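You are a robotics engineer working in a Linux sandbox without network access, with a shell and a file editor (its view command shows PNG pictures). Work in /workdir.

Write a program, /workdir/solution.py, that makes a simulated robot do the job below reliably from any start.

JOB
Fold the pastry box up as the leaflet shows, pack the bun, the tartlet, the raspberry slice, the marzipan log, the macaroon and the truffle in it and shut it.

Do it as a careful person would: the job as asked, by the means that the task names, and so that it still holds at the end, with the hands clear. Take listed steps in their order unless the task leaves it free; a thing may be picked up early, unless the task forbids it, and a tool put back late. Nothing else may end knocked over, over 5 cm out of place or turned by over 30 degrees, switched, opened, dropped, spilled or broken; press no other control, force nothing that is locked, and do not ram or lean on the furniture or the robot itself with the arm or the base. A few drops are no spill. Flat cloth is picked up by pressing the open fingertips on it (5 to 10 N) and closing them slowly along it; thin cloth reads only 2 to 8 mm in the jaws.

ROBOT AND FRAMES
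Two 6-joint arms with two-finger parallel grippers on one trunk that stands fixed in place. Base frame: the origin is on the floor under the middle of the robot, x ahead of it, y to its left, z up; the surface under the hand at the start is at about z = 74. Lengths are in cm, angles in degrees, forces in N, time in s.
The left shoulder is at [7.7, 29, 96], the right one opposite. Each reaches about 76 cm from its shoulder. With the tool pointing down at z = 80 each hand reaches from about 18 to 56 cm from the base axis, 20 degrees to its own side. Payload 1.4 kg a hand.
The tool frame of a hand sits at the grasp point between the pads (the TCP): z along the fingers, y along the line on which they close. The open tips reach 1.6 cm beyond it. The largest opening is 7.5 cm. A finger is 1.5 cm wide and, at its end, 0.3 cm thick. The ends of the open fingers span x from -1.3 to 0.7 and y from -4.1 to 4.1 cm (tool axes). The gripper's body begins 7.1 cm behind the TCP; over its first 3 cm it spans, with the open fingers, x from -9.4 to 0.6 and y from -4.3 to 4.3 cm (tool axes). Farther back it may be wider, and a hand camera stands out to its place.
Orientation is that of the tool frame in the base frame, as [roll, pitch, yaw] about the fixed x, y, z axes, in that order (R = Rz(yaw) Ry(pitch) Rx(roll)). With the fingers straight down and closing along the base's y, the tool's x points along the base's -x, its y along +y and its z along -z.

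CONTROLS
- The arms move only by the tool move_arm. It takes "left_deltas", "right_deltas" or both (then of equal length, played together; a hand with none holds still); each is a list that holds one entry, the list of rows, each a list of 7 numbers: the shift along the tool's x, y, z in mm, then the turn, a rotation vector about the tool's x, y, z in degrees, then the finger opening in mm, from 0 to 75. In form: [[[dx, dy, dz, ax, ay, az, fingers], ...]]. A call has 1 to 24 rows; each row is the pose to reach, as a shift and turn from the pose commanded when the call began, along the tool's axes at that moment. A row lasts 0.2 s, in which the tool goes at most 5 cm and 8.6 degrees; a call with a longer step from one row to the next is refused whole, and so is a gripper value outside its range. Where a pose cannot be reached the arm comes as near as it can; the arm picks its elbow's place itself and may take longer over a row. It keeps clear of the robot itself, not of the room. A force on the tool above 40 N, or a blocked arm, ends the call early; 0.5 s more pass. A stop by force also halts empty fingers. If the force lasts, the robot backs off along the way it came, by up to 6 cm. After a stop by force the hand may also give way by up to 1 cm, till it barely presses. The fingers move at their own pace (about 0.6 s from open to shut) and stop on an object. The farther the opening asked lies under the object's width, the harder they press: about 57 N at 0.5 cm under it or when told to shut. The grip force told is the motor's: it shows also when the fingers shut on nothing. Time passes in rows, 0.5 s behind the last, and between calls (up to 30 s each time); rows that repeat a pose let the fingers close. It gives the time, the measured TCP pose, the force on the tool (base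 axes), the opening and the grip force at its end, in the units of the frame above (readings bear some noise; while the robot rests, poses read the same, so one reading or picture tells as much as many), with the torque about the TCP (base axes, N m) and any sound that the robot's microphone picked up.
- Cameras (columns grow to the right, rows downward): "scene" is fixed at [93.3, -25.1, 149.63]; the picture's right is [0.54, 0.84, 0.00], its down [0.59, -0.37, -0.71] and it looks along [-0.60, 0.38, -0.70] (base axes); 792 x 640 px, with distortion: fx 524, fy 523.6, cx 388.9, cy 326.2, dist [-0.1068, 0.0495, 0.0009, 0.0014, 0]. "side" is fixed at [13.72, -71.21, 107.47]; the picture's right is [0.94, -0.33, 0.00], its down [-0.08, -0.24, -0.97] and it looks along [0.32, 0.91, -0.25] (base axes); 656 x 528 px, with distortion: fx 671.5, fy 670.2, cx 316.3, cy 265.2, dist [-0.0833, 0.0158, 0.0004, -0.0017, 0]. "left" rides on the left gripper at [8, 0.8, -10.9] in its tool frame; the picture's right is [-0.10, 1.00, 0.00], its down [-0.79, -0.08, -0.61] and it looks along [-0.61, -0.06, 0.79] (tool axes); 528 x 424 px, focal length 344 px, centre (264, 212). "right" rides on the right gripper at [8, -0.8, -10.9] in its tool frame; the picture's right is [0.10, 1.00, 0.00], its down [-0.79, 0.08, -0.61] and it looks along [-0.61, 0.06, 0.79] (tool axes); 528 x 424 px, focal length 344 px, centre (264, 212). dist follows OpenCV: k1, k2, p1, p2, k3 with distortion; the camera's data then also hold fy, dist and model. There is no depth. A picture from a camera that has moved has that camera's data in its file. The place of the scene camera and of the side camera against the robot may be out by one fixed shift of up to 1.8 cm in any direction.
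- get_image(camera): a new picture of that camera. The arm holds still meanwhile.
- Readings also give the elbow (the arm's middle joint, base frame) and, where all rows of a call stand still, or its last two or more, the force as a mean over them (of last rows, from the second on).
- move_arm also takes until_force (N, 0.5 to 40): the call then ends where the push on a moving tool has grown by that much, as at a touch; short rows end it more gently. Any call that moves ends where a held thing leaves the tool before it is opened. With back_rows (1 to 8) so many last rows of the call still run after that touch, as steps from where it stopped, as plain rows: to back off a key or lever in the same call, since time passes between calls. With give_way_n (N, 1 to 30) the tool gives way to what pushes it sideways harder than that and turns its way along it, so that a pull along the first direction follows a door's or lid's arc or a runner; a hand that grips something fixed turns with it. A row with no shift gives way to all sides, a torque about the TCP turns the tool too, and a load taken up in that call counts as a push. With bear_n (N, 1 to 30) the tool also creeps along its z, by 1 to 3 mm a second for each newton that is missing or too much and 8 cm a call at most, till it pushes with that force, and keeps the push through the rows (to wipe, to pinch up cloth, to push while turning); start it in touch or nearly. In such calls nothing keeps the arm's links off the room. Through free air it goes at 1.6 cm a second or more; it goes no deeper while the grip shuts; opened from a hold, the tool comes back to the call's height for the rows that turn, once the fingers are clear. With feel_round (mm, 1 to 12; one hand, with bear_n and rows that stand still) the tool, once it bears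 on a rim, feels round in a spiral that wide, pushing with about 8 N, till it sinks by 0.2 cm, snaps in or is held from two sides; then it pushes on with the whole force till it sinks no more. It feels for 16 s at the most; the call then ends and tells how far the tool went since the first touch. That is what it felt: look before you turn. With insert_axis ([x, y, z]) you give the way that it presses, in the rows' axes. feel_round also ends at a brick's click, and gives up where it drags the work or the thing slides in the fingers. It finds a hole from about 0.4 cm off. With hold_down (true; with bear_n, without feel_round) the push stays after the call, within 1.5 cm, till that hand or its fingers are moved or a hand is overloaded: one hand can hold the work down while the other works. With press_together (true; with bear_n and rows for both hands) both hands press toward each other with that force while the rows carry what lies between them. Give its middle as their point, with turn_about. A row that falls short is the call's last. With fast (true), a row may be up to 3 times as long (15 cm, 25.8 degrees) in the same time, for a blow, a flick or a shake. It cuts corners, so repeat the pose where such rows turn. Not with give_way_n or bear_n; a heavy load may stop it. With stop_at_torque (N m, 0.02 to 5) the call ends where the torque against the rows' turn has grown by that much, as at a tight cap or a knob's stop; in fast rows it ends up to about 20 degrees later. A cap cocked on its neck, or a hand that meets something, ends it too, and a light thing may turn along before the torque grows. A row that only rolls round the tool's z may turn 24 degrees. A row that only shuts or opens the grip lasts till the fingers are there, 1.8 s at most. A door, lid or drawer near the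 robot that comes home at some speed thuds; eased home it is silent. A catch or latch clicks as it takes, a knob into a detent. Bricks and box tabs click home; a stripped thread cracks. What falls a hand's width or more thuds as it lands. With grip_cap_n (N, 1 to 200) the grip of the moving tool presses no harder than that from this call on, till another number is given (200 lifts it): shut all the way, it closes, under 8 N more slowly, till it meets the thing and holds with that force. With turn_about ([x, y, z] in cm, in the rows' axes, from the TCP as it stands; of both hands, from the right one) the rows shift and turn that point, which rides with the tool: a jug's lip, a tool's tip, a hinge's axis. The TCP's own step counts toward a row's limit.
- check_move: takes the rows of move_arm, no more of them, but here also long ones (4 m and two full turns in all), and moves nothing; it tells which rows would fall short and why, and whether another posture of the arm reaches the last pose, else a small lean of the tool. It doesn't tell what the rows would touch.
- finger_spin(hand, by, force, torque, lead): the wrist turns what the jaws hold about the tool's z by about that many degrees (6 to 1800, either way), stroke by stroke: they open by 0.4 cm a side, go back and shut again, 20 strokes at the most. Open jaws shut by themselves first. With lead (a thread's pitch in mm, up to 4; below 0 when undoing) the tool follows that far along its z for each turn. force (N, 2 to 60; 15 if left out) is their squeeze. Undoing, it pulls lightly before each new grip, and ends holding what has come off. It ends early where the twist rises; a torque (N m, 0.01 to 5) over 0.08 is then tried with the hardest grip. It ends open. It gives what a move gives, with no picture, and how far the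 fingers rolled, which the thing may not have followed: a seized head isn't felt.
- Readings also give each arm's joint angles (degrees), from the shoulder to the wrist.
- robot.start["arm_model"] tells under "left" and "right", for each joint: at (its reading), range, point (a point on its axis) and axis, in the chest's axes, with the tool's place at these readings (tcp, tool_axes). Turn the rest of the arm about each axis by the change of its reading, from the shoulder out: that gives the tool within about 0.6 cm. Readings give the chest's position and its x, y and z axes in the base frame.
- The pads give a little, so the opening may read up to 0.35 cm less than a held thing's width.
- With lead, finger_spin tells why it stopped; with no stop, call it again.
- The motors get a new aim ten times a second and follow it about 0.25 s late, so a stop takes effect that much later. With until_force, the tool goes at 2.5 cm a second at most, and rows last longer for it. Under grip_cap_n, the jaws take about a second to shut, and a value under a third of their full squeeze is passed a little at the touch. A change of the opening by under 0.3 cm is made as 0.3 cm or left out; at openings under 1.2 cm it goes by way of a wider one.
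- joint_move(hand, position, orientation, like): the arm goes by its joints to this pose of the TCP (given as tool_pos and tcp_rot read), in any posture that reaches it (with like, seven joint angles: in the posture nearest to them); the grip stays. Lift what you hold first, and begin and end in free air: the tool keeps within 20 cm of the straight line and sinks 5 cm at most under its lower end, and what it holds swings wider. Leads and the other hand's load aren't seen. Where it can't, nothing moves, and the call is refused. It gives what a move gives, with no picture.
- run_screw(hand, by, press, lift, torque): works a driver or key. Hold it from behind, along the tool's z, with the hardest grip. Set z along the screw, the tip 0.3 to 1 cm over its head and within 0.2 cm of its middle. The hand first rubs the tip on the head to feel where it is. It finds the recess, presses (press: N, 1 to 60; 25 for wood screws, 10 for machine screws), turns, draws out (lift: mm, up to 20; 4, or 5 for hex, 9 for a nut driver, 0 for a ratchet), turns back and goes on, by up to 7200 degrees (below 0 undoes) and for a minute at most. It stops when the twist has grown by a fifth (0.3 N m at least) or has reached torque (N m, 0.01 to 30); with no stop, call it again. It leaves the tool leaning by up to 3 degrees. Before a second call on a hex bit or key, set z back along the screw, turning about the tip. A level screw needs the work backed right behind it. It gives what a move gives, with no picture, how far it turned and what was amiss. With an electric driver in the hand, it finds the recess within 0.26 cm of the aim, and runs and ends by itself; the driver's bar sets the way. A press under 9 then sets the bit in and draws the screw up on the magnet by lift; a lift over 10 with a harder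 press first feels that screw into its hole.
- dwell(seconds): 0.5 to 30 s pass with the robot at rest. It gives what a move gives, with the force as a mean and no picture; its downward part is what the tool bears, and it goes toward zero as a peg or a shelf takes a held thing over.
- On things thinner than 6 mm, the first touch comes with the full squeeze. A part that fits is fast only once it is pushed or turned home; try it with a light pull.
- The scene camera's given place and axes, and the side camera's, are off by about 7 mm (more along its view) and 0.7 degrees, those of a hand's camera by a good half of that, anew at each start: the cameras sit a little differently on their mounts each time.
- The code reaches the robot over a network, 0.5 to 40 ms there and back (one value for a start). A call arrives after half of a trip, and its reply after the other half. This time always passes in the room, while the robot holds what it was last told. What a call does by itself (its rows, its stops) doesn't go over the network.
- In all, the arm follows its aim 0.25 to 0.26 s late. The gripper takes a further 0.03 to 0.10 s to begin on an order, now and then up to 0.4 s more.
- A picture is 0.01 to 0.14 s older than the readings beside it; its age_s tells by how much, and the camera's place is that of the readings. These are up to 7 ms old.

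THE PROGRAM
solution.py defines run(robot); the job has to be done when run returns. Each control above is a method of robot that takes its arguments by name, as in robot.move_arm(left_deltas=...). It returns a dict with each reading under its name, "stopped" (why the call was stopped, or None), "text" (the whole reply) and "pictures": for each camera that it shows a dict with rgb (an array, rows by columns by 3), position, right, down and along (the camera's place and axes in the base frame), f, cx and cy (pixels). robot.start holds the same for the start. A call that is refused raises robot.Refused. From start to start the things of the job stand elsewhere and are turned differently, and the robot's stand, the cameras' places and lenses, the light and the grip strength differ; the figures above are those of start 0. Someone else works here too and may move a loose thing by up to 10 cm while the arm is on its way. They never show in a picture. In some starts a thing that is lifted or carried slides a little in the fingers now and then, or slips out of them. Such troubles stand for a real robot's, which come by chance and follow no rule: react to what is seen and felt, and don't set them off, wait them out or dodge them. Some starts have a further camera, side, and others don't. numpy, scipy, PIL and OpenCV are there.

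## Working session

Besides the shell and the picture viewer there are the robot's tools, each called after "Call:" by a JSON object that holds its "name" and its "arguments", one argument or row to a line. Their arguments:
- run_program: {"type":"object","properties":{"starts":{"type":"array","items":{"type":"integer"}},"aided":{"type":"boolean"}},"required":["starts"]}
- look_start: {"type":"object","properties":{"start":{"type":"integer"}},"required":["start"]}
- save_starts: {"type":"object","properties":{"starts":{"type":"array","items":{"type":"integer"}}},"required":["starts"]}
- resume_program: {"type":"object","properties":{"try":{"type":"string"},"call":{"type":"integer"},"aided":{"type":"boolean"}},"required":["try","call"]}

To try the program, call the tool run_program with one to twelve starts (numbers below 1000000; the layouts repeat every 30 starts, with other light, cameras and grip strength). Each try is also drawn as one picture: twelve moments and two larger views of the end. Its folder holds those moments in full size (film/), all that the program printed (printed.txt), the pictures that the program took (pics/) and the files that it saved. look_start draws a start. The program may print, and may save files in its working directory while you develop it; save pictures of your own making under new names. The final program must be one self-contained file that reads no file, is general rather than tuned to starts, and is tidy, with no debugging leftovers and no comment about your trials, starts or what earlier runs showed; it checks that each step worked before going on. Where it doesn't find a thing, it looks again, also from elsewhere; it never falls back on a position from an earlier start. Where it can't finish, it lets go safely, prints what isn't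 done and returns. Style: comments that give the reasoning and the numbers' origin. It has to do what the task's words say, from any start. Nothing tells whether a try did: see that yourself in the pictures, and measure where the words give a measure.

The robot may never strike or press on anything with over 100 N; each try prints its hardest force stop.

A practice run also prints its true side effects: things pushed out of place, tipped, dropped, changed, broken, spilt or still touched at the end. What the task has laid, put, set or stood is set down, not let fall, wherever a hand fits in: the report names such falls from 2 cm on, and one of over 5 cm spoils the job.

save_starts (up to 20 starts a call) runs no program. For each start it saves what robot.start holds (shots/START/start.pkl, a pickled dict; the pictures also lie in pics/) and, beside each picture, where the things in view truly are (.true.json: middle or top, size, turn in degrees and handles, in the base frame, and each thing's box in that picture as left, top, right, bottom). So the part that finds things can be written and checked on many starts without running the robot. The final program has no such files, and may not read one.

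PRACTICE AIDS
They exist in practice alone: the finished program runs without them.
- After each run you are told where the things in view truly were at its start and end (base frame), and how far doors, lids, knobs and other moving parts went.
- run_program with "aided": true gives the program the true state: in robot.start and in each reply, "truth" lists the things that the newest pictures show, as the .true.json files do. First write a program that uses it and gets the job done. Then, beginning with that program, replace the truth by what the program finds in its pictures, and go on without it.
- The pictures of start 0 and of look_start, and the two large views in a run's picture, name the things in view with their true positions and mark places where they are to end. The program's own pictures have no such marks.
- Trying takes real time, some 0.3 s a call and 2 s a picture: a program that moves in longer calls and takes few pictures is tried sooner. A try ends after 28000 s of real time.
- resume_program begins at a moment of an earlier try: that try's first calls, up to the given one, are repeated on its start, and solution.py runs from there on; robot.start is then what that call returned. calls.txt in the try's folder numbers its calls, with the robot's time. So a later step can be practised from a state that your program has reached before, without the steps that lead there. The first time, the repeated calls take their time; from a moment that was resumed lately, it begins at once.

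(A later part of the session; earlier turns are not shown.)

```bash
cd /workdir; ls; wc -l src/*.py dev/*.py
```

```text
dev
out.txt
pics
runs
shots
solution.py
src
start0
    71 src/00_head.py
   240 src/10_arm.py
   134 src/20_model.py
   200 src/30_vision.py
    57 src/40_calibrate.py
   215 src/50_fold.py
     7 dev/build.py
    10 dev/cal1.py
    25 dev/cal2.py
    29 dev/cal3.py
    17 dev/cmds.py
     8 dev/draw.py
    31 dev/dv.py
    19 dev/e1.py
     8 dev/e10.py
    18 dev/e11.py
    22 dev/e2.py
    26 dev/e3.py
    43 dev/e4.py
    26 dev/e5.py
    44 dev/e6.py
     6 dev/e7.py
     9 dev/e8.py
    11 dev/e9.py
    15 dev/fitk.py
    28 dev/kin0.py
   106 dev/lib0.py
    98 dev/lib1.py
    57 dev/lib2.py
    13 dev/mont.py
    31 dev/off.py
    22 dev/rect0.py
    16 dev/rect1.py
    12 dev/rect2.py
    12 dev/stops.py
    13 dev/t1.py
    12 dev/t2.py
    19 dev/t3.py
    12 dev/top.py
   144 dev/vis0.py
    64 dev/wrap.py
    35 dev/x1.py
    23 dev/x2.py
    27 dev/x3.py
    19 dev/x4.py
    32 dev/x_shut057.py
    20 dev/x_tuck046.py
    31 dev/xlib.py
  2137 total
```

```bash
cd /workdir; cat src/00_head.py src/10_arm.py
```

```text
"""Fold the pastry box, pack six pastries in it and shut it.

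Units are cm, degrees, N and N m.  A hand's pose is that of the point midway between the ends of its
fingertips, in the base frame, as corrected by the calibration that the program makes at its start.
"""
import re
from collections import namedtuple

import cv2
import numpy as np
from scipy.ndimage import distance_transform_edt
from scipy.sparse import coo_matrix
from scipy.sparse.csgraph import dijkstra
from scipy.spatial.transform import Rotation

TABLE = 74.0                      # the task's figure; the calibration takes up what it is out by
X, Y, UP = np.eye(3)
DOWN = np.diag([-1.0, 1.0, -1.0])  # the tool's axes with the fingers straight down


class Trouble(Exception):
    """A step went wrong in a way that another attempt may mend."""


class GiveUp(Exception):
    """The job can't be finished."""


def unit(v):
    v = np.asarray(v, float)
    return v / np.linalg.norm(v)


def turn(axis, degrees):
    return cv2.Rodrigues(np.radians(degrees) * np.asarray(axis, float))[0]


def turn_vector(R):
    return Rotation.from_matrix(R).as_rotvec(degrees=True)


def yaw_turns(degrees):
    """Turns about the vertical, for an array of angles."""
    c, s = np.cos(np.radians(degrees)), np.sin(np.radians(degrees))
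    o = np.zeros_like(c)
    return np.stack([c, -s, o, s, c, o, o, o, o + 1], -1).reshape(np.shape(c) + (3, 3))


def sin(degrees):
    return np.sin(np.radians(degrees))


def cos(degrees):
    return np.cos(np.radians(degrees))


def wrap(degrees):
    return (degrees + 180) % 360 - 180


def grid(*axes):
    """All combinations of the given values, one to a row."""
    return np.stack(np.meshgrid(*axes, indexing="ij"), -1).reshape(-1, len(axes))


def pointing_down(closing):
    """The tool's axes with the fingers straight down, closing along the given level direction."""
    y = unit(closing)
    return np.column_stack([np.cross(y, -UP), y, -UP])


# ---------------------------------------------------------------------------------------- the arms

# Link sizes are those of the robot's arm model.  The arm is a turret, three parallel pitch joints
# and a two-joint wrist; the fingertips lie 4.4 cm off the last joint's axis.
UPPER_ARM, FOREARM, WRIST_DROP = 26.4, np.array([24.5, 0, 6.0]), 7.4
WRIST_TO_TIP = np.array([4.4, 0, 18.23])
TCP_TO_TIP = np.array([0, 0, 1.6])
STRETCH = 51.3                                         # shoulder to pitch joint, just short of straight
RANGE = np.array([[-140, -88, -88, -178, -88, -118], [140, 118, 85, -4, 88, 118.0]])
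STIFFNESS = np.array([80, 80, 80, 10, 10, 10.0])       # N m/rad: joint lag against the force read

# The left hand's camera in the tool frame (from the tips); the right one is its mirror image.
CAMERA_PLACE = np.array([8.01, 0.79, -12.54])
CAMERA_AXES = np.array([[-.0975, .9952, 0], [-.7869, -.077, -.6122], [-.6093, -.0598, .7907]]).T

# What the calibration seeks, and how large each part is apt to be: six joint offsets, a shift of
# the arm's foot, and a shift and a turn of the camera on its mount.
CALIBRATION_SPREAD = np.array([.5, .7, .7, 3, 2, 4, 1.5, 1.5, .8, .4, .4, .4, .4, .4, .4])

# A pose to reach with an opening in cm, and the force (acting at a point) and moment that the hand
# is to exert there.
Step = namedtuple("Step", "tip R opening force at moment", defaults=(None, None, None))


def chain(foot, q):
    """Tip pose, joint axes and points on them, for the joint angles q."""
    R = turn(UP, q[0])
    p = foot + R @ (2 * X)
    axes, points = [UP], [foot]
    for angle, link in zip(q[1:4], (UPPER_ARM * UP, FOREARM, -WRIST_DROP * UP)):
        axes.append(R[:, 1])
        points.append(p)
        R = R @ turn(Y, angle)
        p = p + R @ link
    axes.append(R[:, 0])
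    R = R @ turn(X, q[4])
    axes.append(R[:, 2])
    R = R @ turn(UP, q[5]) @ DOWN
    return p + R @ WRIST_TO_TIP, R, np.array(axes), np.array(points + [p, p])


def solve_chain(foot, tip, R):
    """Joint angles for tip poses (arrays of them, too) and the stretch that they ask of the arm."""
    w = tip - R @ WRIST_TO_TIP - foot
    turret = np.degrees(np.arctan2(w[..., 1], w[..., 0]))
    M = yaw_turns(-turret) @ R @ DOWN
    pitch = np.degrees(np.arctan2(M[..., 0, 2], M[..., 2, 2]))
    sway = np.degrees(np.arcsin(np.clip(-M[..., 1, 2], -1, 1)))
    spin = np.degrees(np.arctan2(M[..., 1, 0], M[..., 1, 1]))
    out = np.hypot(w[..., 0], w[..., 1]) - 2 + WRIST_DROP * sin(pitch)
    up = w[..., 2] + WRIST_DROP * cos(pitch)
    stretch, fore = np.hypot(out, up), np.linalg.norm(FOREARM)
    bend = np.arccos(np.clip((stretch ** 2 - UPPER_ARM ** 2 - fore ** 2) / (2 * UPPER_ARM * fore), -1, 1))
    shoulder = np.degrees(np.arctan2(out, up) - np.arctan2(fore * np.sin(bend), UPPER_ARM + fore * np.cos(bend)))
    elbow = np.degrees(bend - np.arctan2(FOREARM[0], FOREARM[2]))
    return np.stack([turret, shoulder, elbow, pitch - shoulder - elbow, sway, spin], -1), stretch


class Arm:
    """One arm: its readings, its calibration and the pose that it was last told."""

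    def __init__(self, side, start):
        self.side = side
        sign = 1 if side == "left" else -1
        self.foot = np.array([6, 30 * sign, 95.99])
        self.camera_place = CAMERA_PLACE * [1, sign, 1]
        self.camera_axes = CAMERA_AXES * np.outer([1, sign, 1], [sign, 1, 1])
        self.calibration = np.zeros(15)
        self.read(start)
        self.aim, self.sure = self.read_pose, True        # the last command, and whether it is known exactly
        self.aim_opening = min(self.opening, 7.5)

    def read(self, reply):
        get = lambda name: reply[f"{self.side}_{name}"]
        R = Rotation.from_euler("xyz", get("tcp_rot"), degrees=True).as_matrix()
        self.read_pose = np.array(get("tool_pos")), R
        self.joints = solve_chain(self.foot, self.read_pose[0] + R @ TCP_TO_TIP, R)[0]
        self.opening, self.grip, self.force = get("opening"), get("grasp_force"), np.array(get("force"))
        self.posture = get("joint angles")

    def pose(self, joints=None, calibration=None):
        c = self.calibration if calibration is None else calibration
        return chain(self.foot + c[6:9], (self.joints if joints is None else joints) + c[:6])[:2]

    def camera(self, joints=None, calibration=None):
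        c = self.calibration if calibration is None else calibration
        tip, R = self.pose(joints, c)
        return tip + R @ (self.camera_place + c[9:12]), R @ turn(c[12:], 1) @ self.camera_axes

    def joints_for(self, tip, R):
        q, stretch = solve_chain(self.foot + self.calibration[6:9], tip, R)
        return q - self.calibration[:6], stretch

    def margin(self, tip, R):
        """How far poses lie within the arm's range, in degrees (1 cm of stretch counts as 4)."""
        q, stretch = self.joints_for(tip, R)
        low, high = self.limits()
        return np.minimum(4 * (STRETCH - stretch), np.minimum(q - low, high - q).min(-1))

    def limits(self):
        """The stops hold for the true angles, and the controller minds them in the read ones."""
        return RANGE[0] - np.minimum(self.calibration[:6], 0), RANGE[1] - np.maximum(self.calibration[:6], 0)

    def strain(self, step):
        """How far a step's force puts the command from the hand.  At about 1 the arm counts as blocked."""
        (p, R), (p0, R0) = self.command(step), self.command(step._replace(force=None))
        return max(np.linalg.norm(p - p0) / 15, np.linalg.norm(turn_vector(R @ R0.T)) / 28)

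    def command(self, step):
        """The TCP pose to ask for.  The joints are springs, so a force is had by aiming each joint
        beyond its place by the torque that the force needs there."""
        q = self.joints_for(step.tip, step.R)[0]
        if step.force is not None:
            _, _, axes, points = chain(self.foot + self.calibration[6:9], q + self.calibration[:6])
            at = step.tip if step.at is None else step.at
            torque = np.cross(axes, at - points) @ step.force / 100
            if step.moment is not None:
                torque = torque + axes @ step.moment
            q = q + np.degrees(torque / STIFFNESS)
        tip, R = chain(self.foot, q)[:2]
        return tip - R @ TCP_TO_TIP, R

    def rows(self, commands, pace):
        """Commands (place, axes, opening) cut into rows; a pace of 1 is just under the limit of 5 cm and
        8.6 degrees a row."""
        (p0, R0), rows = self.aim, []
        for p, R, opening in commands:
            change = turn_vector(R0.T @ R)
            count = int(max(np.linalg.norm(p - p0) / 4.7, np.linalg.norm(change) / 8.2) / pace) + 1
            rows += [(p0 + (p - p0) * k / count, R0 @ turn(change, k / count), opening) for k in range(1, count + 1)]
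            p0, R0 = p, R
        return rows

    def deltas(self, rows):
        p0, R0 = self.aim
        return [[*map(float, 10 * R0.T @ (p - p0)), *map(float, turn_vector(R0.T @ R)), float(np.clip(10 * opening, 0, 75))]
                for p, R, opening in rows]


class Body:
    """Both arms, and the calls that move them."""

    def __init__(self, robot):
        self.robot = robot
        self.left, self.right = Arm("left", robot.start), Arm("right", robot.start)
        self.heard = ""

    def take(self, reply):
        self.left.read(reply)
        self.right.read(reply)
        self.heard += reply["text"]
        return reply

    def stopped(self, moving, before):
        """A stop sets both arms' commands to where the hands were at that moment."""
        for arm in (self.left, self.right):
            arm.aim, arm.sure = arm.read_pose if arm is moving else before[arm], False

    def move(self, arm, steps, pace=0.7, carrying=False, **options):
        """Runs one arm through the steps.  A stop or a pose out of reach is Trouble.  The robot also stops
        when card merely slides between the fingers; that counts only while `carrying`."""
        other = self.right if arm is self.left else self.left
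        plans, kept = {arm: arm.rows([(*arm.command(step), step.opening) for step in steps], pace)}, other.aim
        for _ in range(8):
            while plans[arm]:
                count, before = min(len(plans[arm]), 24), {a: a.read_pose for a in (arm, other)}
                parts = {a: (rows + rows[-1:] * count)[:count] for a, rows in plans.items()}
                reply = self.take(self.robot.move_arm(**{a.side + "_deltas": [a.deltas(rows)] for a, rows in parts.items()}, **options))
                for a, rows in parts.items():
                    a.aim, a.aim_opening = rows[-1][:2], rows[-1][2]
                if reply["stopped"]:
                    break
                if "out of reach" in reply["text"]:
                    arm.aim, arm.sure = arm.read_pose, False
                    raise Trouble(f"the {arm.side} hand fell short of a pose")
                plans = {arm: plans[arm][24:]}
            else:
                return
            self.stopped(arm, before)
            slipped = re.search(r"in row (\d+).*left the tool", reply["stopped"])
            if carrying or not slipped:
                break
            again = other.rows([(*kept, other.aim_opening)], 1)
            rest = plans[arm][int(slipped[1]) - 1:]
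            plans = {arm: arm.rows(rest + rest[-1:] * (len(again) - len(rest)), 1), other: again}
        raise Trouble(reply["stopped"])

    def anchor(self, arm):
        """Moves are counted from the last command, which a stop leaves known to half a centimetre only.
        A joint move names its pose outright, and so makes it exact again.  Only in free air."""
        place, R = arm.aim
        try:
            reply = self.take(self.robot.joint_move(hand=arm.side, position=place.tolist(), like=arm.posture,
                                                    orientation=Rotation.from_matrix(R).as_euler("xyz", degrees=True).tolist()))
            arm.sure = not reply["stopped"]
        except self.robot.Refused:
            arm.aim = arm.read_pose

    def settle(self, arm, step):
        """Friction leaves the wrist joints up to 2 degrees short.  Aiming as far beyond brings them
        home, and the same friction then keeps them there."""
        goal = arm.joints_for(step.tip, step.R)[0]
        if np.linalg.norm(arm.pose()[0] - step.tip) > 0.25 or abs(goal - arm.joints).max() > 1:
            beyond = Step(*arm.pose(goal + np.clip(goal - arm.joints, -3, 3)), step.opening)
            self.move(arm, [beyond] * 3 + [step])

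    def wait(self, seconds):
        before = {arm: arm.read_pose for arm in (self.left, self.right)}
        reply = self.take(self.robot.dwell(seconds=seconds))
        if reply["stopped"]:
            self.stopped(None, before)
            raise Trouble(reply["stopped"])

    def travel(self, arm, goal, height=11.0, **options):
        """To a pose by way of a safe height over the table.  The wrist joints go straight to their
        new angles, so that the last one unwinds the way that it can."""
        (tip, R), level = arm.pose(), TABLE + height
        over = lambda p: np.array([p[0], p[1], max(p[2], level)])
        low, high = arm.limits()

        def reachable(p, R):
            """A leaning hand may have to come more upright at that height."""
            for _ in range(15):
                if arm.margin(p, R) > 2 or arm.joints_for(p, R)[0][3] < -60:
                    break
                R = turn(unit(np.cross(p - arm.foot, UP) * [1, 1, 0]), 3) @ R
            return np.clip(arm.joints_for(p, R)[0], low + 2, high - 2)

        q0, q1 = reachable(over(tip), R), reachable(over(goal.tip), goal.R)
        count = int(max(np.abs(q1 - q0).max() / 5.5, np.linalg.norm(goal.tip - tip) / 3.5)) + 1
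        steps = [Step(*arm.pose(q0), arm.aim_opening)]
        if not arm.sure:
            self.move(arm, steps)
            self.anchor(arm)
        for share in np.arange(1, count + 1) / count:
            p, R = arm.pose(q0 + (q1 - q0) * share)
            steps.append(Step(*arm.pose(reachable(over(p), R)), goal.opening))
        self.move(arm, steps + [goal], pace=1, **options)
```

```bash
cd /workdir; cat src/20_model.py src/30_vision.py src/40_calibrate.py
```

```text
# ----------------------------------------------------------------------------------------- the box

# The blank as measured in the hand cameras' pictures.  Its frame lies in the middle of the base,
# halfway through the 0.3 cm card, with y toward the lid.
HALF_CARD = 0.15
Panel = namedtuple("Panel", "parent crease outward outline")


def mirrored(points):
    return [(-x, y) for x, y in points[::-1]]


def symmetric(*points):
    return list(points) + mirrored(points)


PANELS = {
    "base": Panel(None, (0, 0), (0, 1), symmetric((9.15, -8.15), (9.15, 8.15))),
    "front wall": Panel("base", (0, -8.15), (0, -1), symmetric((9.27, -12.96), (9.27, -8.15))),
    "wall top": Panel("front wall", (0, -12.96), (0, -1), symmetric((8.85, -13.64), (8.85, -12.96))),
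    "inner wall": Panel("wall top", (0, -13.64), (0, -1), symmetric((8.6, -18.33), (8.85, -13.64))),
    "back wall": Panel("base", (0, 8.15), (0, 1), symmetric((9.15, 8.15), (9.15, 12.95))),
    "lid": Panel("back wall", (0, 12.95), (0, 1), symmetric((8.67, 12.95), (8.67, 28.3))),
    "lid flap": Panel("lid", (0, 28.3), (0, 1), symmetric((8.15, 28.3), (7.07, 32.27))),
}
for _name, _sign, _flip in (("right", 1, list), ("left", -1, mirrored)):
    PANELS[_name + " side"] = Panel("base", (9.15 * _sign, 0), (_sign, 0), _flip(
        [(9.15, -7.82), (13.95, -7.82), (13.95, 7.82), (9.15, 7.82)]))
    PANELS[_name + " front ear"] = Panel(_name + " side", (11.6 * _sign, -7.82), (0, -1), _flip(
        [(9.45, -7.82), (9.45, -13.82), (12.8, -13.82), (13.77, -11.8), (13.77, -7.82)]))
    PANELS[_name + " back ear"] = Panel(_name + " side", (11.6 * _sign, 7.82), (0, 1), _flip(
        [(13.77, 7.82), (13.77, 11.3), (12.8, 13.32), (9.45, 13.32), (9.45, 7.82)]))
    PANELS[_name + " lid wing"] = Panel("lid", (8.67 * _sign, 21.9), (_sign, 0), _flip(
        [(8.67, 13.6), (9.5, 13.75), (10.4, 14.5), (11.65, 15.95), (12.63, 17.9), (12.63, 25.95), (8.67, 27.65)]))
NAMES = list(PANELS)
CUT, CREASE, SLOT = range(3)


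def crease_of(name):
    """A point on a panel's crease, the direction into the panel and the axis that folds it up."""
    point, outward = (np.array([*v, 0.0]) for v in PANELS[name][1:3])
    return point, outward, np.cross(outward, UP)


def placements(angles):
    """Each panel's turn and shift from where it lies in the flat blank."""
    placed = {"base": (np.eye(3), np.zeros(3))}
    for name in NAMES[1:]:
        point, _, axis = crease_of(name)
        R, (parent_R, parent_t) = turn(axis, angles[name]), placed[PANELS[name].parent]
        placed[name] = parent_R @ R, parent_t + parent_R @ (point - R @ point)
    return tuple(np.array([placed[name][k] for name in NAMES]) for k in (0, 1))


def make_marks(spacing=0.6):
    """Points along all that shows as a line: cut edges, creases and the two slots."""
    def on_crease(name, q):
        point, outward, axis = (v[:2] for v in crease_of(name))
        along = np.array(PANELS[name].outline) @ axis
        return abs((q - point) @ outward) < 1e-6 and along.min() <= q @ axis <= along.max()

    lines = [(0, SLOT, (x - 1.6, -7.53), (x + 1.6, -7.53)) for x in (-5, 5)]
    for index, (name, panel) in enumerate(PANELS.items()):
        for a, b in zip(panel.outline, panel.outline[1:] + panel.outline[:1]):
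            middle = np.add(a, b) / 2
            if panel.parent and on_crease(name, middle):
                if name not in ("wall top", "inner wall"):    # these two blur into one broad line
                    lines.append((index, CREASE, a, b))
            elif not any(PANELS[other].parent == name and on_crease(other, middle) for other in NAMES):
                lines.append((index, CUT, a, b))
    rows = []
    for index, kind, a, b in lines:
        a, b = np.array([*a, 0.0]), np.array([*b, 0.0])
        count = int(np.linalg.norm(b - a) / spacing)
        rows += [[index, kind, *(a + (b - a) * (k + 0.5) / count), *unit(b - a)] for k in range(count)]
    rows = np.array(rows)
    return rows[:, 0].astype(int), rows[:, 1].astype(int), rows[:, 2:5], rows[:, 5:8]


def half_planes(outline):
    corners = np.array(outline)
    sides = np.roll(corners, -1, 0) - corners
    normals = np.c_[sides[:, 1], -sides[:, 0]] / np.linalg.norm(sides, axis=1)[:, None]
    return normals, (normals * corners).sum(1)


MARK_PANEL, MARK_KIND, MARK_POINT, MARK_ALONG = make_marks()
BOUNDS = [half_planes(panel.outline) for panel in PANELS.values()]


def ray_hits(eye, points, turns, shifts):
    """At what share of the way from the eye to each point each panel is met (inf where it isn't)."""
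    shares = np.full((len(NAMES), len(points)), np.inf)
    for index, (normals, limits) in enumerate(BOUNDS):
        start, ways = (eye - shifts[index]) @ turns[index], (points - eye) @ turns[index]
        share = -start[2] / np.where(abs(ways[:, 2]) < 1e-9, 1e-9, ways[:, 2])
        inside = ((start[:2] + share[:, None] * ways[:, :2]) @ normals.T - limits).max(1) < 0.05
        shares[index] = np.where(inside & (share > 0), share, np.inf)
    return shares


class Box:
    """Where the box is believed to be (x, y, yaw) and how far each crease is folded."""

    def __init__(self, place, angles=None):
        self.place = np.array(place, float)
        self.angles = dict(angles or dict.fromkeys(NAMES, 0.0))

    def copy(self):
        return Box(self.place, self.angles)

    @property
    def R(self):
        return turn(UP, self.place[2])

    @property
    def origin(self):
        return np.array([*self.place[:2], TABLE + HALF_CARD])

    def point(self, local):
        return self.origin + np.asarray(local, float) @ self.R.T

    def step(self, step):
        """A step given in the box's frame, in the base frame."""
        turned = lambda v: None if v is None else self.R @ v
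        return Step(self.point(step.tip), self.R @ step.R, step.opening, turned(step.force),
                    None if step.at is None else self.point(step.at), turned(step.moment))

    def marks(self, points=MARK_POINT, panels=MARK_PANEL):
        """Points of the flat blank, where the folds have taken them (in the box's frame)."""
        turns, shifts = placements(self.angles)
        return np.einsum("nij,nj->ni", turns[panels], points) + shifts[panels]


# ---------------------------------------------------------------------------------- seeing the box

OUTLINE, FAINT, BUSY = range(3)      # how a mark shows: card against table, a crease, card on card
Marks = namedtuple("Marks", "points panels normals looks scale outward")
Fit = namedtuple("Fit", "box eye axes information support count")


def sample(image, pixels):
    pixels = pixels.astype(np.float32)
    return cv2.remap(image, pixels[..., 0], pixels[..., 1], cv2.INTER_LINEAR, borderValue=0)


class View:
    """A picture with its camera, and the three maps that the box is found by."""

    def __init__(self, picture, arm=None):
        self.picture, self.rgb = picture, picture["rgb"]
        self.free = np.ones(self.rgb.shape[:2], np.float32)
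        if arm:
            self.eye, self.axes = arm.camera()
            self.joints = arm.joints
            self.mask_hand(arm)
        else:
            self.eye = np.array(picture["position"], float)
            u, _, vt = np.linalg.svd(np.array([picture[k] for k in ("right", "down", "along")], float).T)
            self.axes = u @ vt                            # the given axes are rounded
        image = self.rgb.astype(np.float32) + 4
        smooth = cv2.GaussianBlur(image, (0, 0), 0.9)
        # log(red / blue) ignores light and shade; card stands about 0.27 above the table in it.
        self.tan = np.log(smooth[..., 0] / smooth[..., 2])
        self.light = np.log(cv2.GaussianBlur(image.mean(2), (0, 0), 0.6))
        # The flutes in a cut edge show as dark dashes, which make the picture busy there.
        slopes = cv2.Sobel(self.light, -1, 1, 0) ** 2 + cv2.Sobel(self.light, -1, 0, 1) ** 2
        self.busy = np.sqrt(cv2.GaussianBlur(slopes, (0, 0), 1.3)) / 8

    def mask_hand(self, arm):
        """Leaves out the hand's own fingers (wedges, 3 cm thick at the root) and its body."""
        mask = np.zeros(self.free.shape, np.uint8)
        mask[int(0.77 * len(mask)):] = 1
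        tip, R = arm.pose()
        for sign in (1, -1):
            finger = np.array([(.7, 0, 0), (-.6, 0, 0), (.7, .3, 0), (-.6, .3, 0), (.7, 0, -8.6), (.7, 2.8, -8.6),
                               (.7, 2.8, -6.9), (-9.4, 0, -6.9), (-9.4, 2.8, -6.9)])
            finger[:, 1] = sign * (finger[:, 1] + arm.opening / 2)
            cv2.fillConvexPoly(mask, cv2.convexHull(np.int32(self.project(tip + finger @ R.T))), 1)
        self.free = 1 - cv2.dilate(mask, np.ones((17, 17), np.uint8)).astype(np.float32)

    def pixels(self, Q):
        """Pixels of points given in the camera's own axes."""
        depth, p = np.maximum(Q[..., 2], 1e-3), self.picture
        x, y = Q[..., 0] / depth, Q[..., 1] / depth
        if "dist" in p:
            k1, k2, p1, p2, k3 = p["dist"]
            r2 = np.minimum(x * x + y * y, 1.3)           # the polynomial holds only within the picture
            gain = 1 + r2 * (k1 + r2 * (k2 + r2 * k3))
            x, y = x * gain + 2 * p1 * x * y + p2 * (r2 + 2 * x * x), y * gain + p1 * (r2 + 2 * y * y) + 2 * p2 * x * y
        return np.stack([p["f"] * x + p["cx"] - 0.5, p.get("fy", p["f"]) * y + p["cy"] - 0.5], -1)

    def project(self, points):
        return self.pixels((points - self.eye) @ self.axes)


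def visible_marks(view, box, eye, axes):
    """The box's marks that this camera sees, and what each should look like from there."""
    eye, axes = (eye - box.origin) @ box.R, box.R.T @ axes
    turns, shifts = placements(box.angles)
    R, P = turns[MARK_PANEL], box.marks()
    along, normal = np.einsum("nij,nj->ni", R, MARK_ALONG), R[:, :, 2]
    outward = np.cross(along, normal)
    project = lambda points: view.pixels((points - eye) @ axes)
    uv, distance = project(P), np.linalg.norm(P - eye, axis=1)
    scale = view.picture["f"] / distance                                   # pixels to the cm
    run = project(P + 0.1 * along) - uv
    length = np.linalg.norm(run, axis=1) + 1e-9
    normals = np.c_[run[:, 1], -run[:, 0]] / length[:, None]
    across = ((project(P + 0.1 * outward) - uv) * normals).sum(1)
    normals *= np.where(across < 0, -1, 1)[:, None]
    facing = np.sign(((eye - P) * normal).sum(1))

    hits = ray_hits(eye, P + normal * (facing * HALF_CARD)[:, None], turns, shifts)
    hits[MARK_PANEL, np.arange(len(P))] = np.inf
    seen = (hits.min(0) > 1 - 0.45 / distance) & (length > 0.03 * scale) & (sample(view.free, uv[None])[0] > 0.9)
    flat = np.array([abs(box.angles[name]) < 12 for name in NAMES])[MARK_PANEL]
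    seen &= (MARK_KIND != CREASE) | (flat & (facing > 0) & (abs(across) > 0.04 * scale))

    # An edge is an outline where a ray passing just outside it meets no other panel.
    beside = np.cross(along, P - eye)
    beside *= (np.sign((beside * outward).sum(1)) / np.linalg.norm(beside, axis=1))[:, None]
    alone = np.isinf(ray_hits(eye, P + 0.6 * beside, turns, shifts).min(0))
    looks = np.where(MARK_KIND == CUT, np.where(alone, OUTLINE, BUSY), np.where(MARK_KIND == CREASE, FAINT, BUSY))
    outer_face = np.sign(((project(P + 0.1 * normal) - uv) * normals).sum(1))
    lift = HALF_CARD * np.where(looks == OUTLINE, outer_face, np.where(MARK_KIND == CUT, 0, facing))
    points = MARK_POINT + np.outer(lift, UP)
    return Marks(*(a[seen] for a in (points, MARK_PANEL, normals, looks, scale, beside)))


def line_evidence(view, uv, marks, reach):
    """How much each pixel within reach along each mark's normal looks like that mark, 0 to 1."""
    pad = 9
    offsets = np.arange(-reach - pad, reach + pad + 1)
    line = uv[:, None] + offsets[None, :, None] * marks.normals[:, None]
    sideways = (0.12 * marks.scale[:, None] * np.c_[-marks.normals[:, 1], marks.normals[:, 0]])[:, None]
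    strip = lambda image: sum(sample(image, line + k * sideways) for k in range(-2, 3)) / 5
    at = lambda a, k: a[:, pad + k:a.shape[1] - pad + k]

    tan, busy, light = strip(view.tan), strip(view.busy), cv2.blur(strip(view.light), (3, 1))
    step = (at(tan, -2) + at(tan, -1) / 2 - at(tan, 1) / 2 - at(tan, 2)) / 1.5
    width = np.clip(np.round(0.4 * marks.scale), 2, 7).astype(int)[:, None]      # half a crease's width
    columns = np.arange(pad, len(offsets) - pad)[None]
    dip = np.minimum(*(np.take_along_axis(light, columns + s * width, 1) for s in (1, -1))) - at(light, 0)
    dashes = at(busy, 0) - np.minimum(at(busy, -5), at(busy, 5)) / 2
    # Each is scaled by about half of what a true line gives; a dip over 0.2 is a slot, not a crease.
    strength = np.choose(marks.looks[:, None], [step / 0.15, np.where(dip < 0.2, dip / 0.06, 0), dashes / 0.045])
    strength = (np.maximum(strength, 0) ** 2).astype(np.float32)
    peak = cv2.dilate(strength, np.ones((1, 7), np.uint8))
    free = cv2.erode(strip(view.free), np.ones((1, 7), np.uint8))
    return strength ** 2 / ((1 + peak) * (peak + 1e-6)) * (at(free, 0) > 0.95)


def nearest_line(evidence, blur):
    """The offset of the line within about `blur` pixels of each mark, and the trust in it."""
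    offsets = np.arange(evidence.shape[1]) - evidence.shape[1] // 2
    weights = evidence * np.exp(-0.5 * (offsets / blur) ** 2)
    total = weights.sum(1)
    return (weights * offsets).sum(1) / (total + 1e-9), total / (total + 0.35 + 0.02 * blur)


def fit_box(view, box, loose=(), play=(0.12, 0.3), blurs=(7, 5, 3.5, 2.5, 2, 1.5, 1.5), roam=2.0):
    """Draws the box's marks onto the lines in a picture.  It varies the box's place (by about
    `roam` cm), the loose creases and, by `play` (cm, degrees), the camera."""
    spread = np.r_[[roam, roam, 3 * roam], np.repeat(play, 3), np.full(len(loose), 15.0)]
    pivot = view.eye + 16 * view.axes[:, 2]               # about the fingertips

    def varied(x):
        other = Box(box.place + x[:3], box.angles)
        other.angles.update({name: box.angles[name] + change for name, change in zip(loose, x[9:])})
        R = turn(x[6:9], 1)
        return other, pivot + x[3:6] + R @ (view.eye - pivot), R @ view.axes

    def pixels(x):
        other, eye, axes = varied(x)
        return view.pixels((other.point(other.marks(marks.points, marks.panels)) - eye) @ axes)

    x = np.zeros(len(spread))
    for blur in blurs:
        marks = visible_marks(view, *varied(x))
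        if len(marks.points) < 20:
            return Fit(box, view.eye, view.axes, None, 0.0, 0)
        uv = pixels(x)
        offsets, trust = nearest_line(line_evidence(view, uv, marks, int(3 * blur) + 1), blur)
        J = np.array([((pixels(x + 0.01 * e) - uv) * marks.normals).sum(1) / 0.01 for e in np.eye(len(x))]).T
        weights = trust * np.array([1, 0.5, 0.4])[marks.looks] / (2 * blur ** 2)
        information = J.T @ (J * weights[:, None])
        x = x + np.linalg.solve(information + np.diag(spread ** -2), J.T @ (weights * offsets) - x / spread ** 2)
    return Fit(*varied(x), information, float((trust > 0.4).mean()), len(trust))


def score_box(view, box, eye, axes, blur=1.8):
    """Marks that find their line count for a guess and those that don't against it."""
    marks = visible_marks(view, box, eye, axes)
    if not len(marks.points):
        return 0.0
    uv = view.pixels((box.point(box.marks(marks.points, marks.panels)) - eye) @ axes)
    return float((nearest_line(line_evidence(view, uv, marks, 5), blur)[1] - 0.3).sum())


def search_box(view, box, span, swing, pitch, keep=3):
    """The likeliest places within span (cm) and swing (degrees), on a grid of that pitch: those where
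    card colour lies inside the box's outline and table colour outside it."""
    overhead = View.__new__(View)
    overhead.__dict__.update(picture={"f": 100.0, "cx": 200, "cy": 200}, free=np.ones((400, 400), np.float32))
    eye = view.eye if swing < 90 else box.origin + 100 * UP
    along = unit(box.point(7 * Y) - eye)
    right = unit(np.cross(along, X + Y / 3))
    marks = visible_marks(overhead, box, eye, np.column_stack([right, np.cross(along, right), along]))
    chosen = np.flatnonzero(marks.looks == OUTLINE)[::max(1, int(1.5 * pitch))]
    P, out = box.marks(marks.points, marks.panels)[chosen], marks.outward[chosen] * 0.9 * pitch
    shifts = grid(*[np.arange(-span, span + 0.01, pitch)] * 2, [0.0]).astype(np.float32)
    yaws, scores = box.place[2] + np.arange(-swing, swing + 0.01, 3 * pitch), []
    for yaw in yaws:
        inner, outer = (view.project((box.origin + (P + s * out) @ turn(UP, yaw).T).astype(np.float32) + shifts[:, None])
                        for s in (-1, 1))
        step = sample(view.tan, inner) - sample(view.tan, outer)
        shade = sample(view.light, inner) - sample(view.light, outer)
        like = np.exp(-((step - 0.28) / 0.14) ** 2) * (shade > -0.9) * (shade < 0.25)
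        scores.append(((like - 0.25) * sample(view.free, inner) * sample(view.free, outer)).sum(1))
    scores, places = np.array(scores), []
    for _ in range(keep):
        i, k = np.unravel_index(scores.argmax(), scores.shape)
        places.append([*(box.place[:2] + shifts[k, :2]), yaws[i]])
        scores[np.ix_(abs(wrap(yaws - yaws[i])) < 8 * pitch, abs(shifts - shifts[k]).max(1) < 2.5 * pitch)] = -np.inf
    return places


def find_box(view, box, span, swing, pitch, **options):
    """The best fit from the likeliest places."""
    fits = [fit_box(view, Box(place, box.angles), **options) for place in search_box(view, box, span, swing, pitch)]
    return max(fits, key=lambda fit: fit.count * (fit.support - 0.5))


# ------------------------------------------------------------------------------------- calibration

# The joints read up to 5 degrees off, which puts the fingertips 2 cm out.  The flat blank is a good
# target: each picture of it tells where the camera truly was, and a few postures tell the offsets.
REPEAT = np.repeat([0.07, 0.2], 3)      # cm and degrees that the joints' play leaves unexplained


def solve_calibration(arm, sights, place, doubt):
    """The calibration and the blank's place (known within `doubt`) that best explain the sights,
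    each of which is a view and its fit.  Also gives each sight's misfit in standard deviations."""
    spread = np.r_[CALIBRATION_SPREAD, doubt]
    weights = [np.linalg.cholesky(np.linalg.inv(np.linalg.inv(fit.information[3:9, 3:9] + 1e-3 * np.eye(6))
                                                + np.diag(REPEAT ** 2))).T for _, fit in sights]

    def misfits(x):
        box, rows = Box(place + x[15:]), []
        for (view, fit), weight in zip(sights, weights):
            eye, axes = arm.camera(view.joints, x[:15])
            R = fit.box.R @ box.R.T
            eye, axes = fit.box.origin + R @ (eye - box.origin), R @ axes
            shift = eye - fit.eye + 16 * (axes - fit.axes)[:, 2]
            rows.append(weight @ np.r_[shift, turn_vector(axes @ fit.axes.T)])
        return np.array(rows)

    x, trust = np.r_[arm.calibration, 0, 0, 0], np.ones(len(sights))
    for round_ in range(6):
        r = misfits(x)
        if round_ > 1:                                    # a picture that was misread loses its say
            trust = 1 / (1 + (r ** 2).mean(1) / 6)
        J = np.array([((misfits(x + 0.01 * e) - r) * trust[:, None]).ravel() / 0.01 for e in np.eye(18)]).T
        x -= np.linalg.solve(J.T @ J + np.diag(spread ** -2.0), J.T @ (r * trust[:, None]).ravel() + x / spread ** 2)
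    return x[:15], place + x[15:], np.sqrt((misfits(x) ** 2).mean(1))


def sight_of_blank(view, box, known):
    """Where the camera stood over the flat blank.  Until the calibration is `known`, that takes a search."""
    if known:
        fit = fit_box(view, box, play=(0.8, 2), roam=0.01)
        if fit.support > 0.75:
            return fit
    fit = find_box(view, box, 5, 10, 0.7, play=(1, 3))
    R = box.R @ fit.box.R.T                               # the same sight, with the blank back in its place
    return fit._replace(box=box, eye=box.origin + R @ (fit.eye - fit.box.origin), axes=R @ fit.axes)


def calibration_steps(arm, over):
    """Poses above a point of the table that differ in each wrist joint and in reach."""
    out = unit((over - arm.foot) * [1, 1, 0])
    side = np.cross(UP, out)
    for spin, lean_out, lean_side, ahead, aside, height in (
            (0, 0, 0, 0, 0, 15), (50, 28, 0, 4, -5, 12), (100, 0, -24, -3, 4, 11), (95, 0, 20, 0, -5, 11),
            (30, -14, 0, -5, 5, 11), (-35, 22, 22, 3, -6, 10), (-100, 0, 24, -3, -3, 11), (-95, 10, -20, 2, 5, 11),
            (-10, 0, -26, -2, 6, 12)):
        R = turn(side, -lean_out) @ turn(out, -lean_side) @ turn(UP, spin) @ pointing_down(side)
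        step = Step(over + ahead * out + aside * side + height * UP, R, 7.5)
        if arm.margin(step.tip, R) > 3:
            yield step
```

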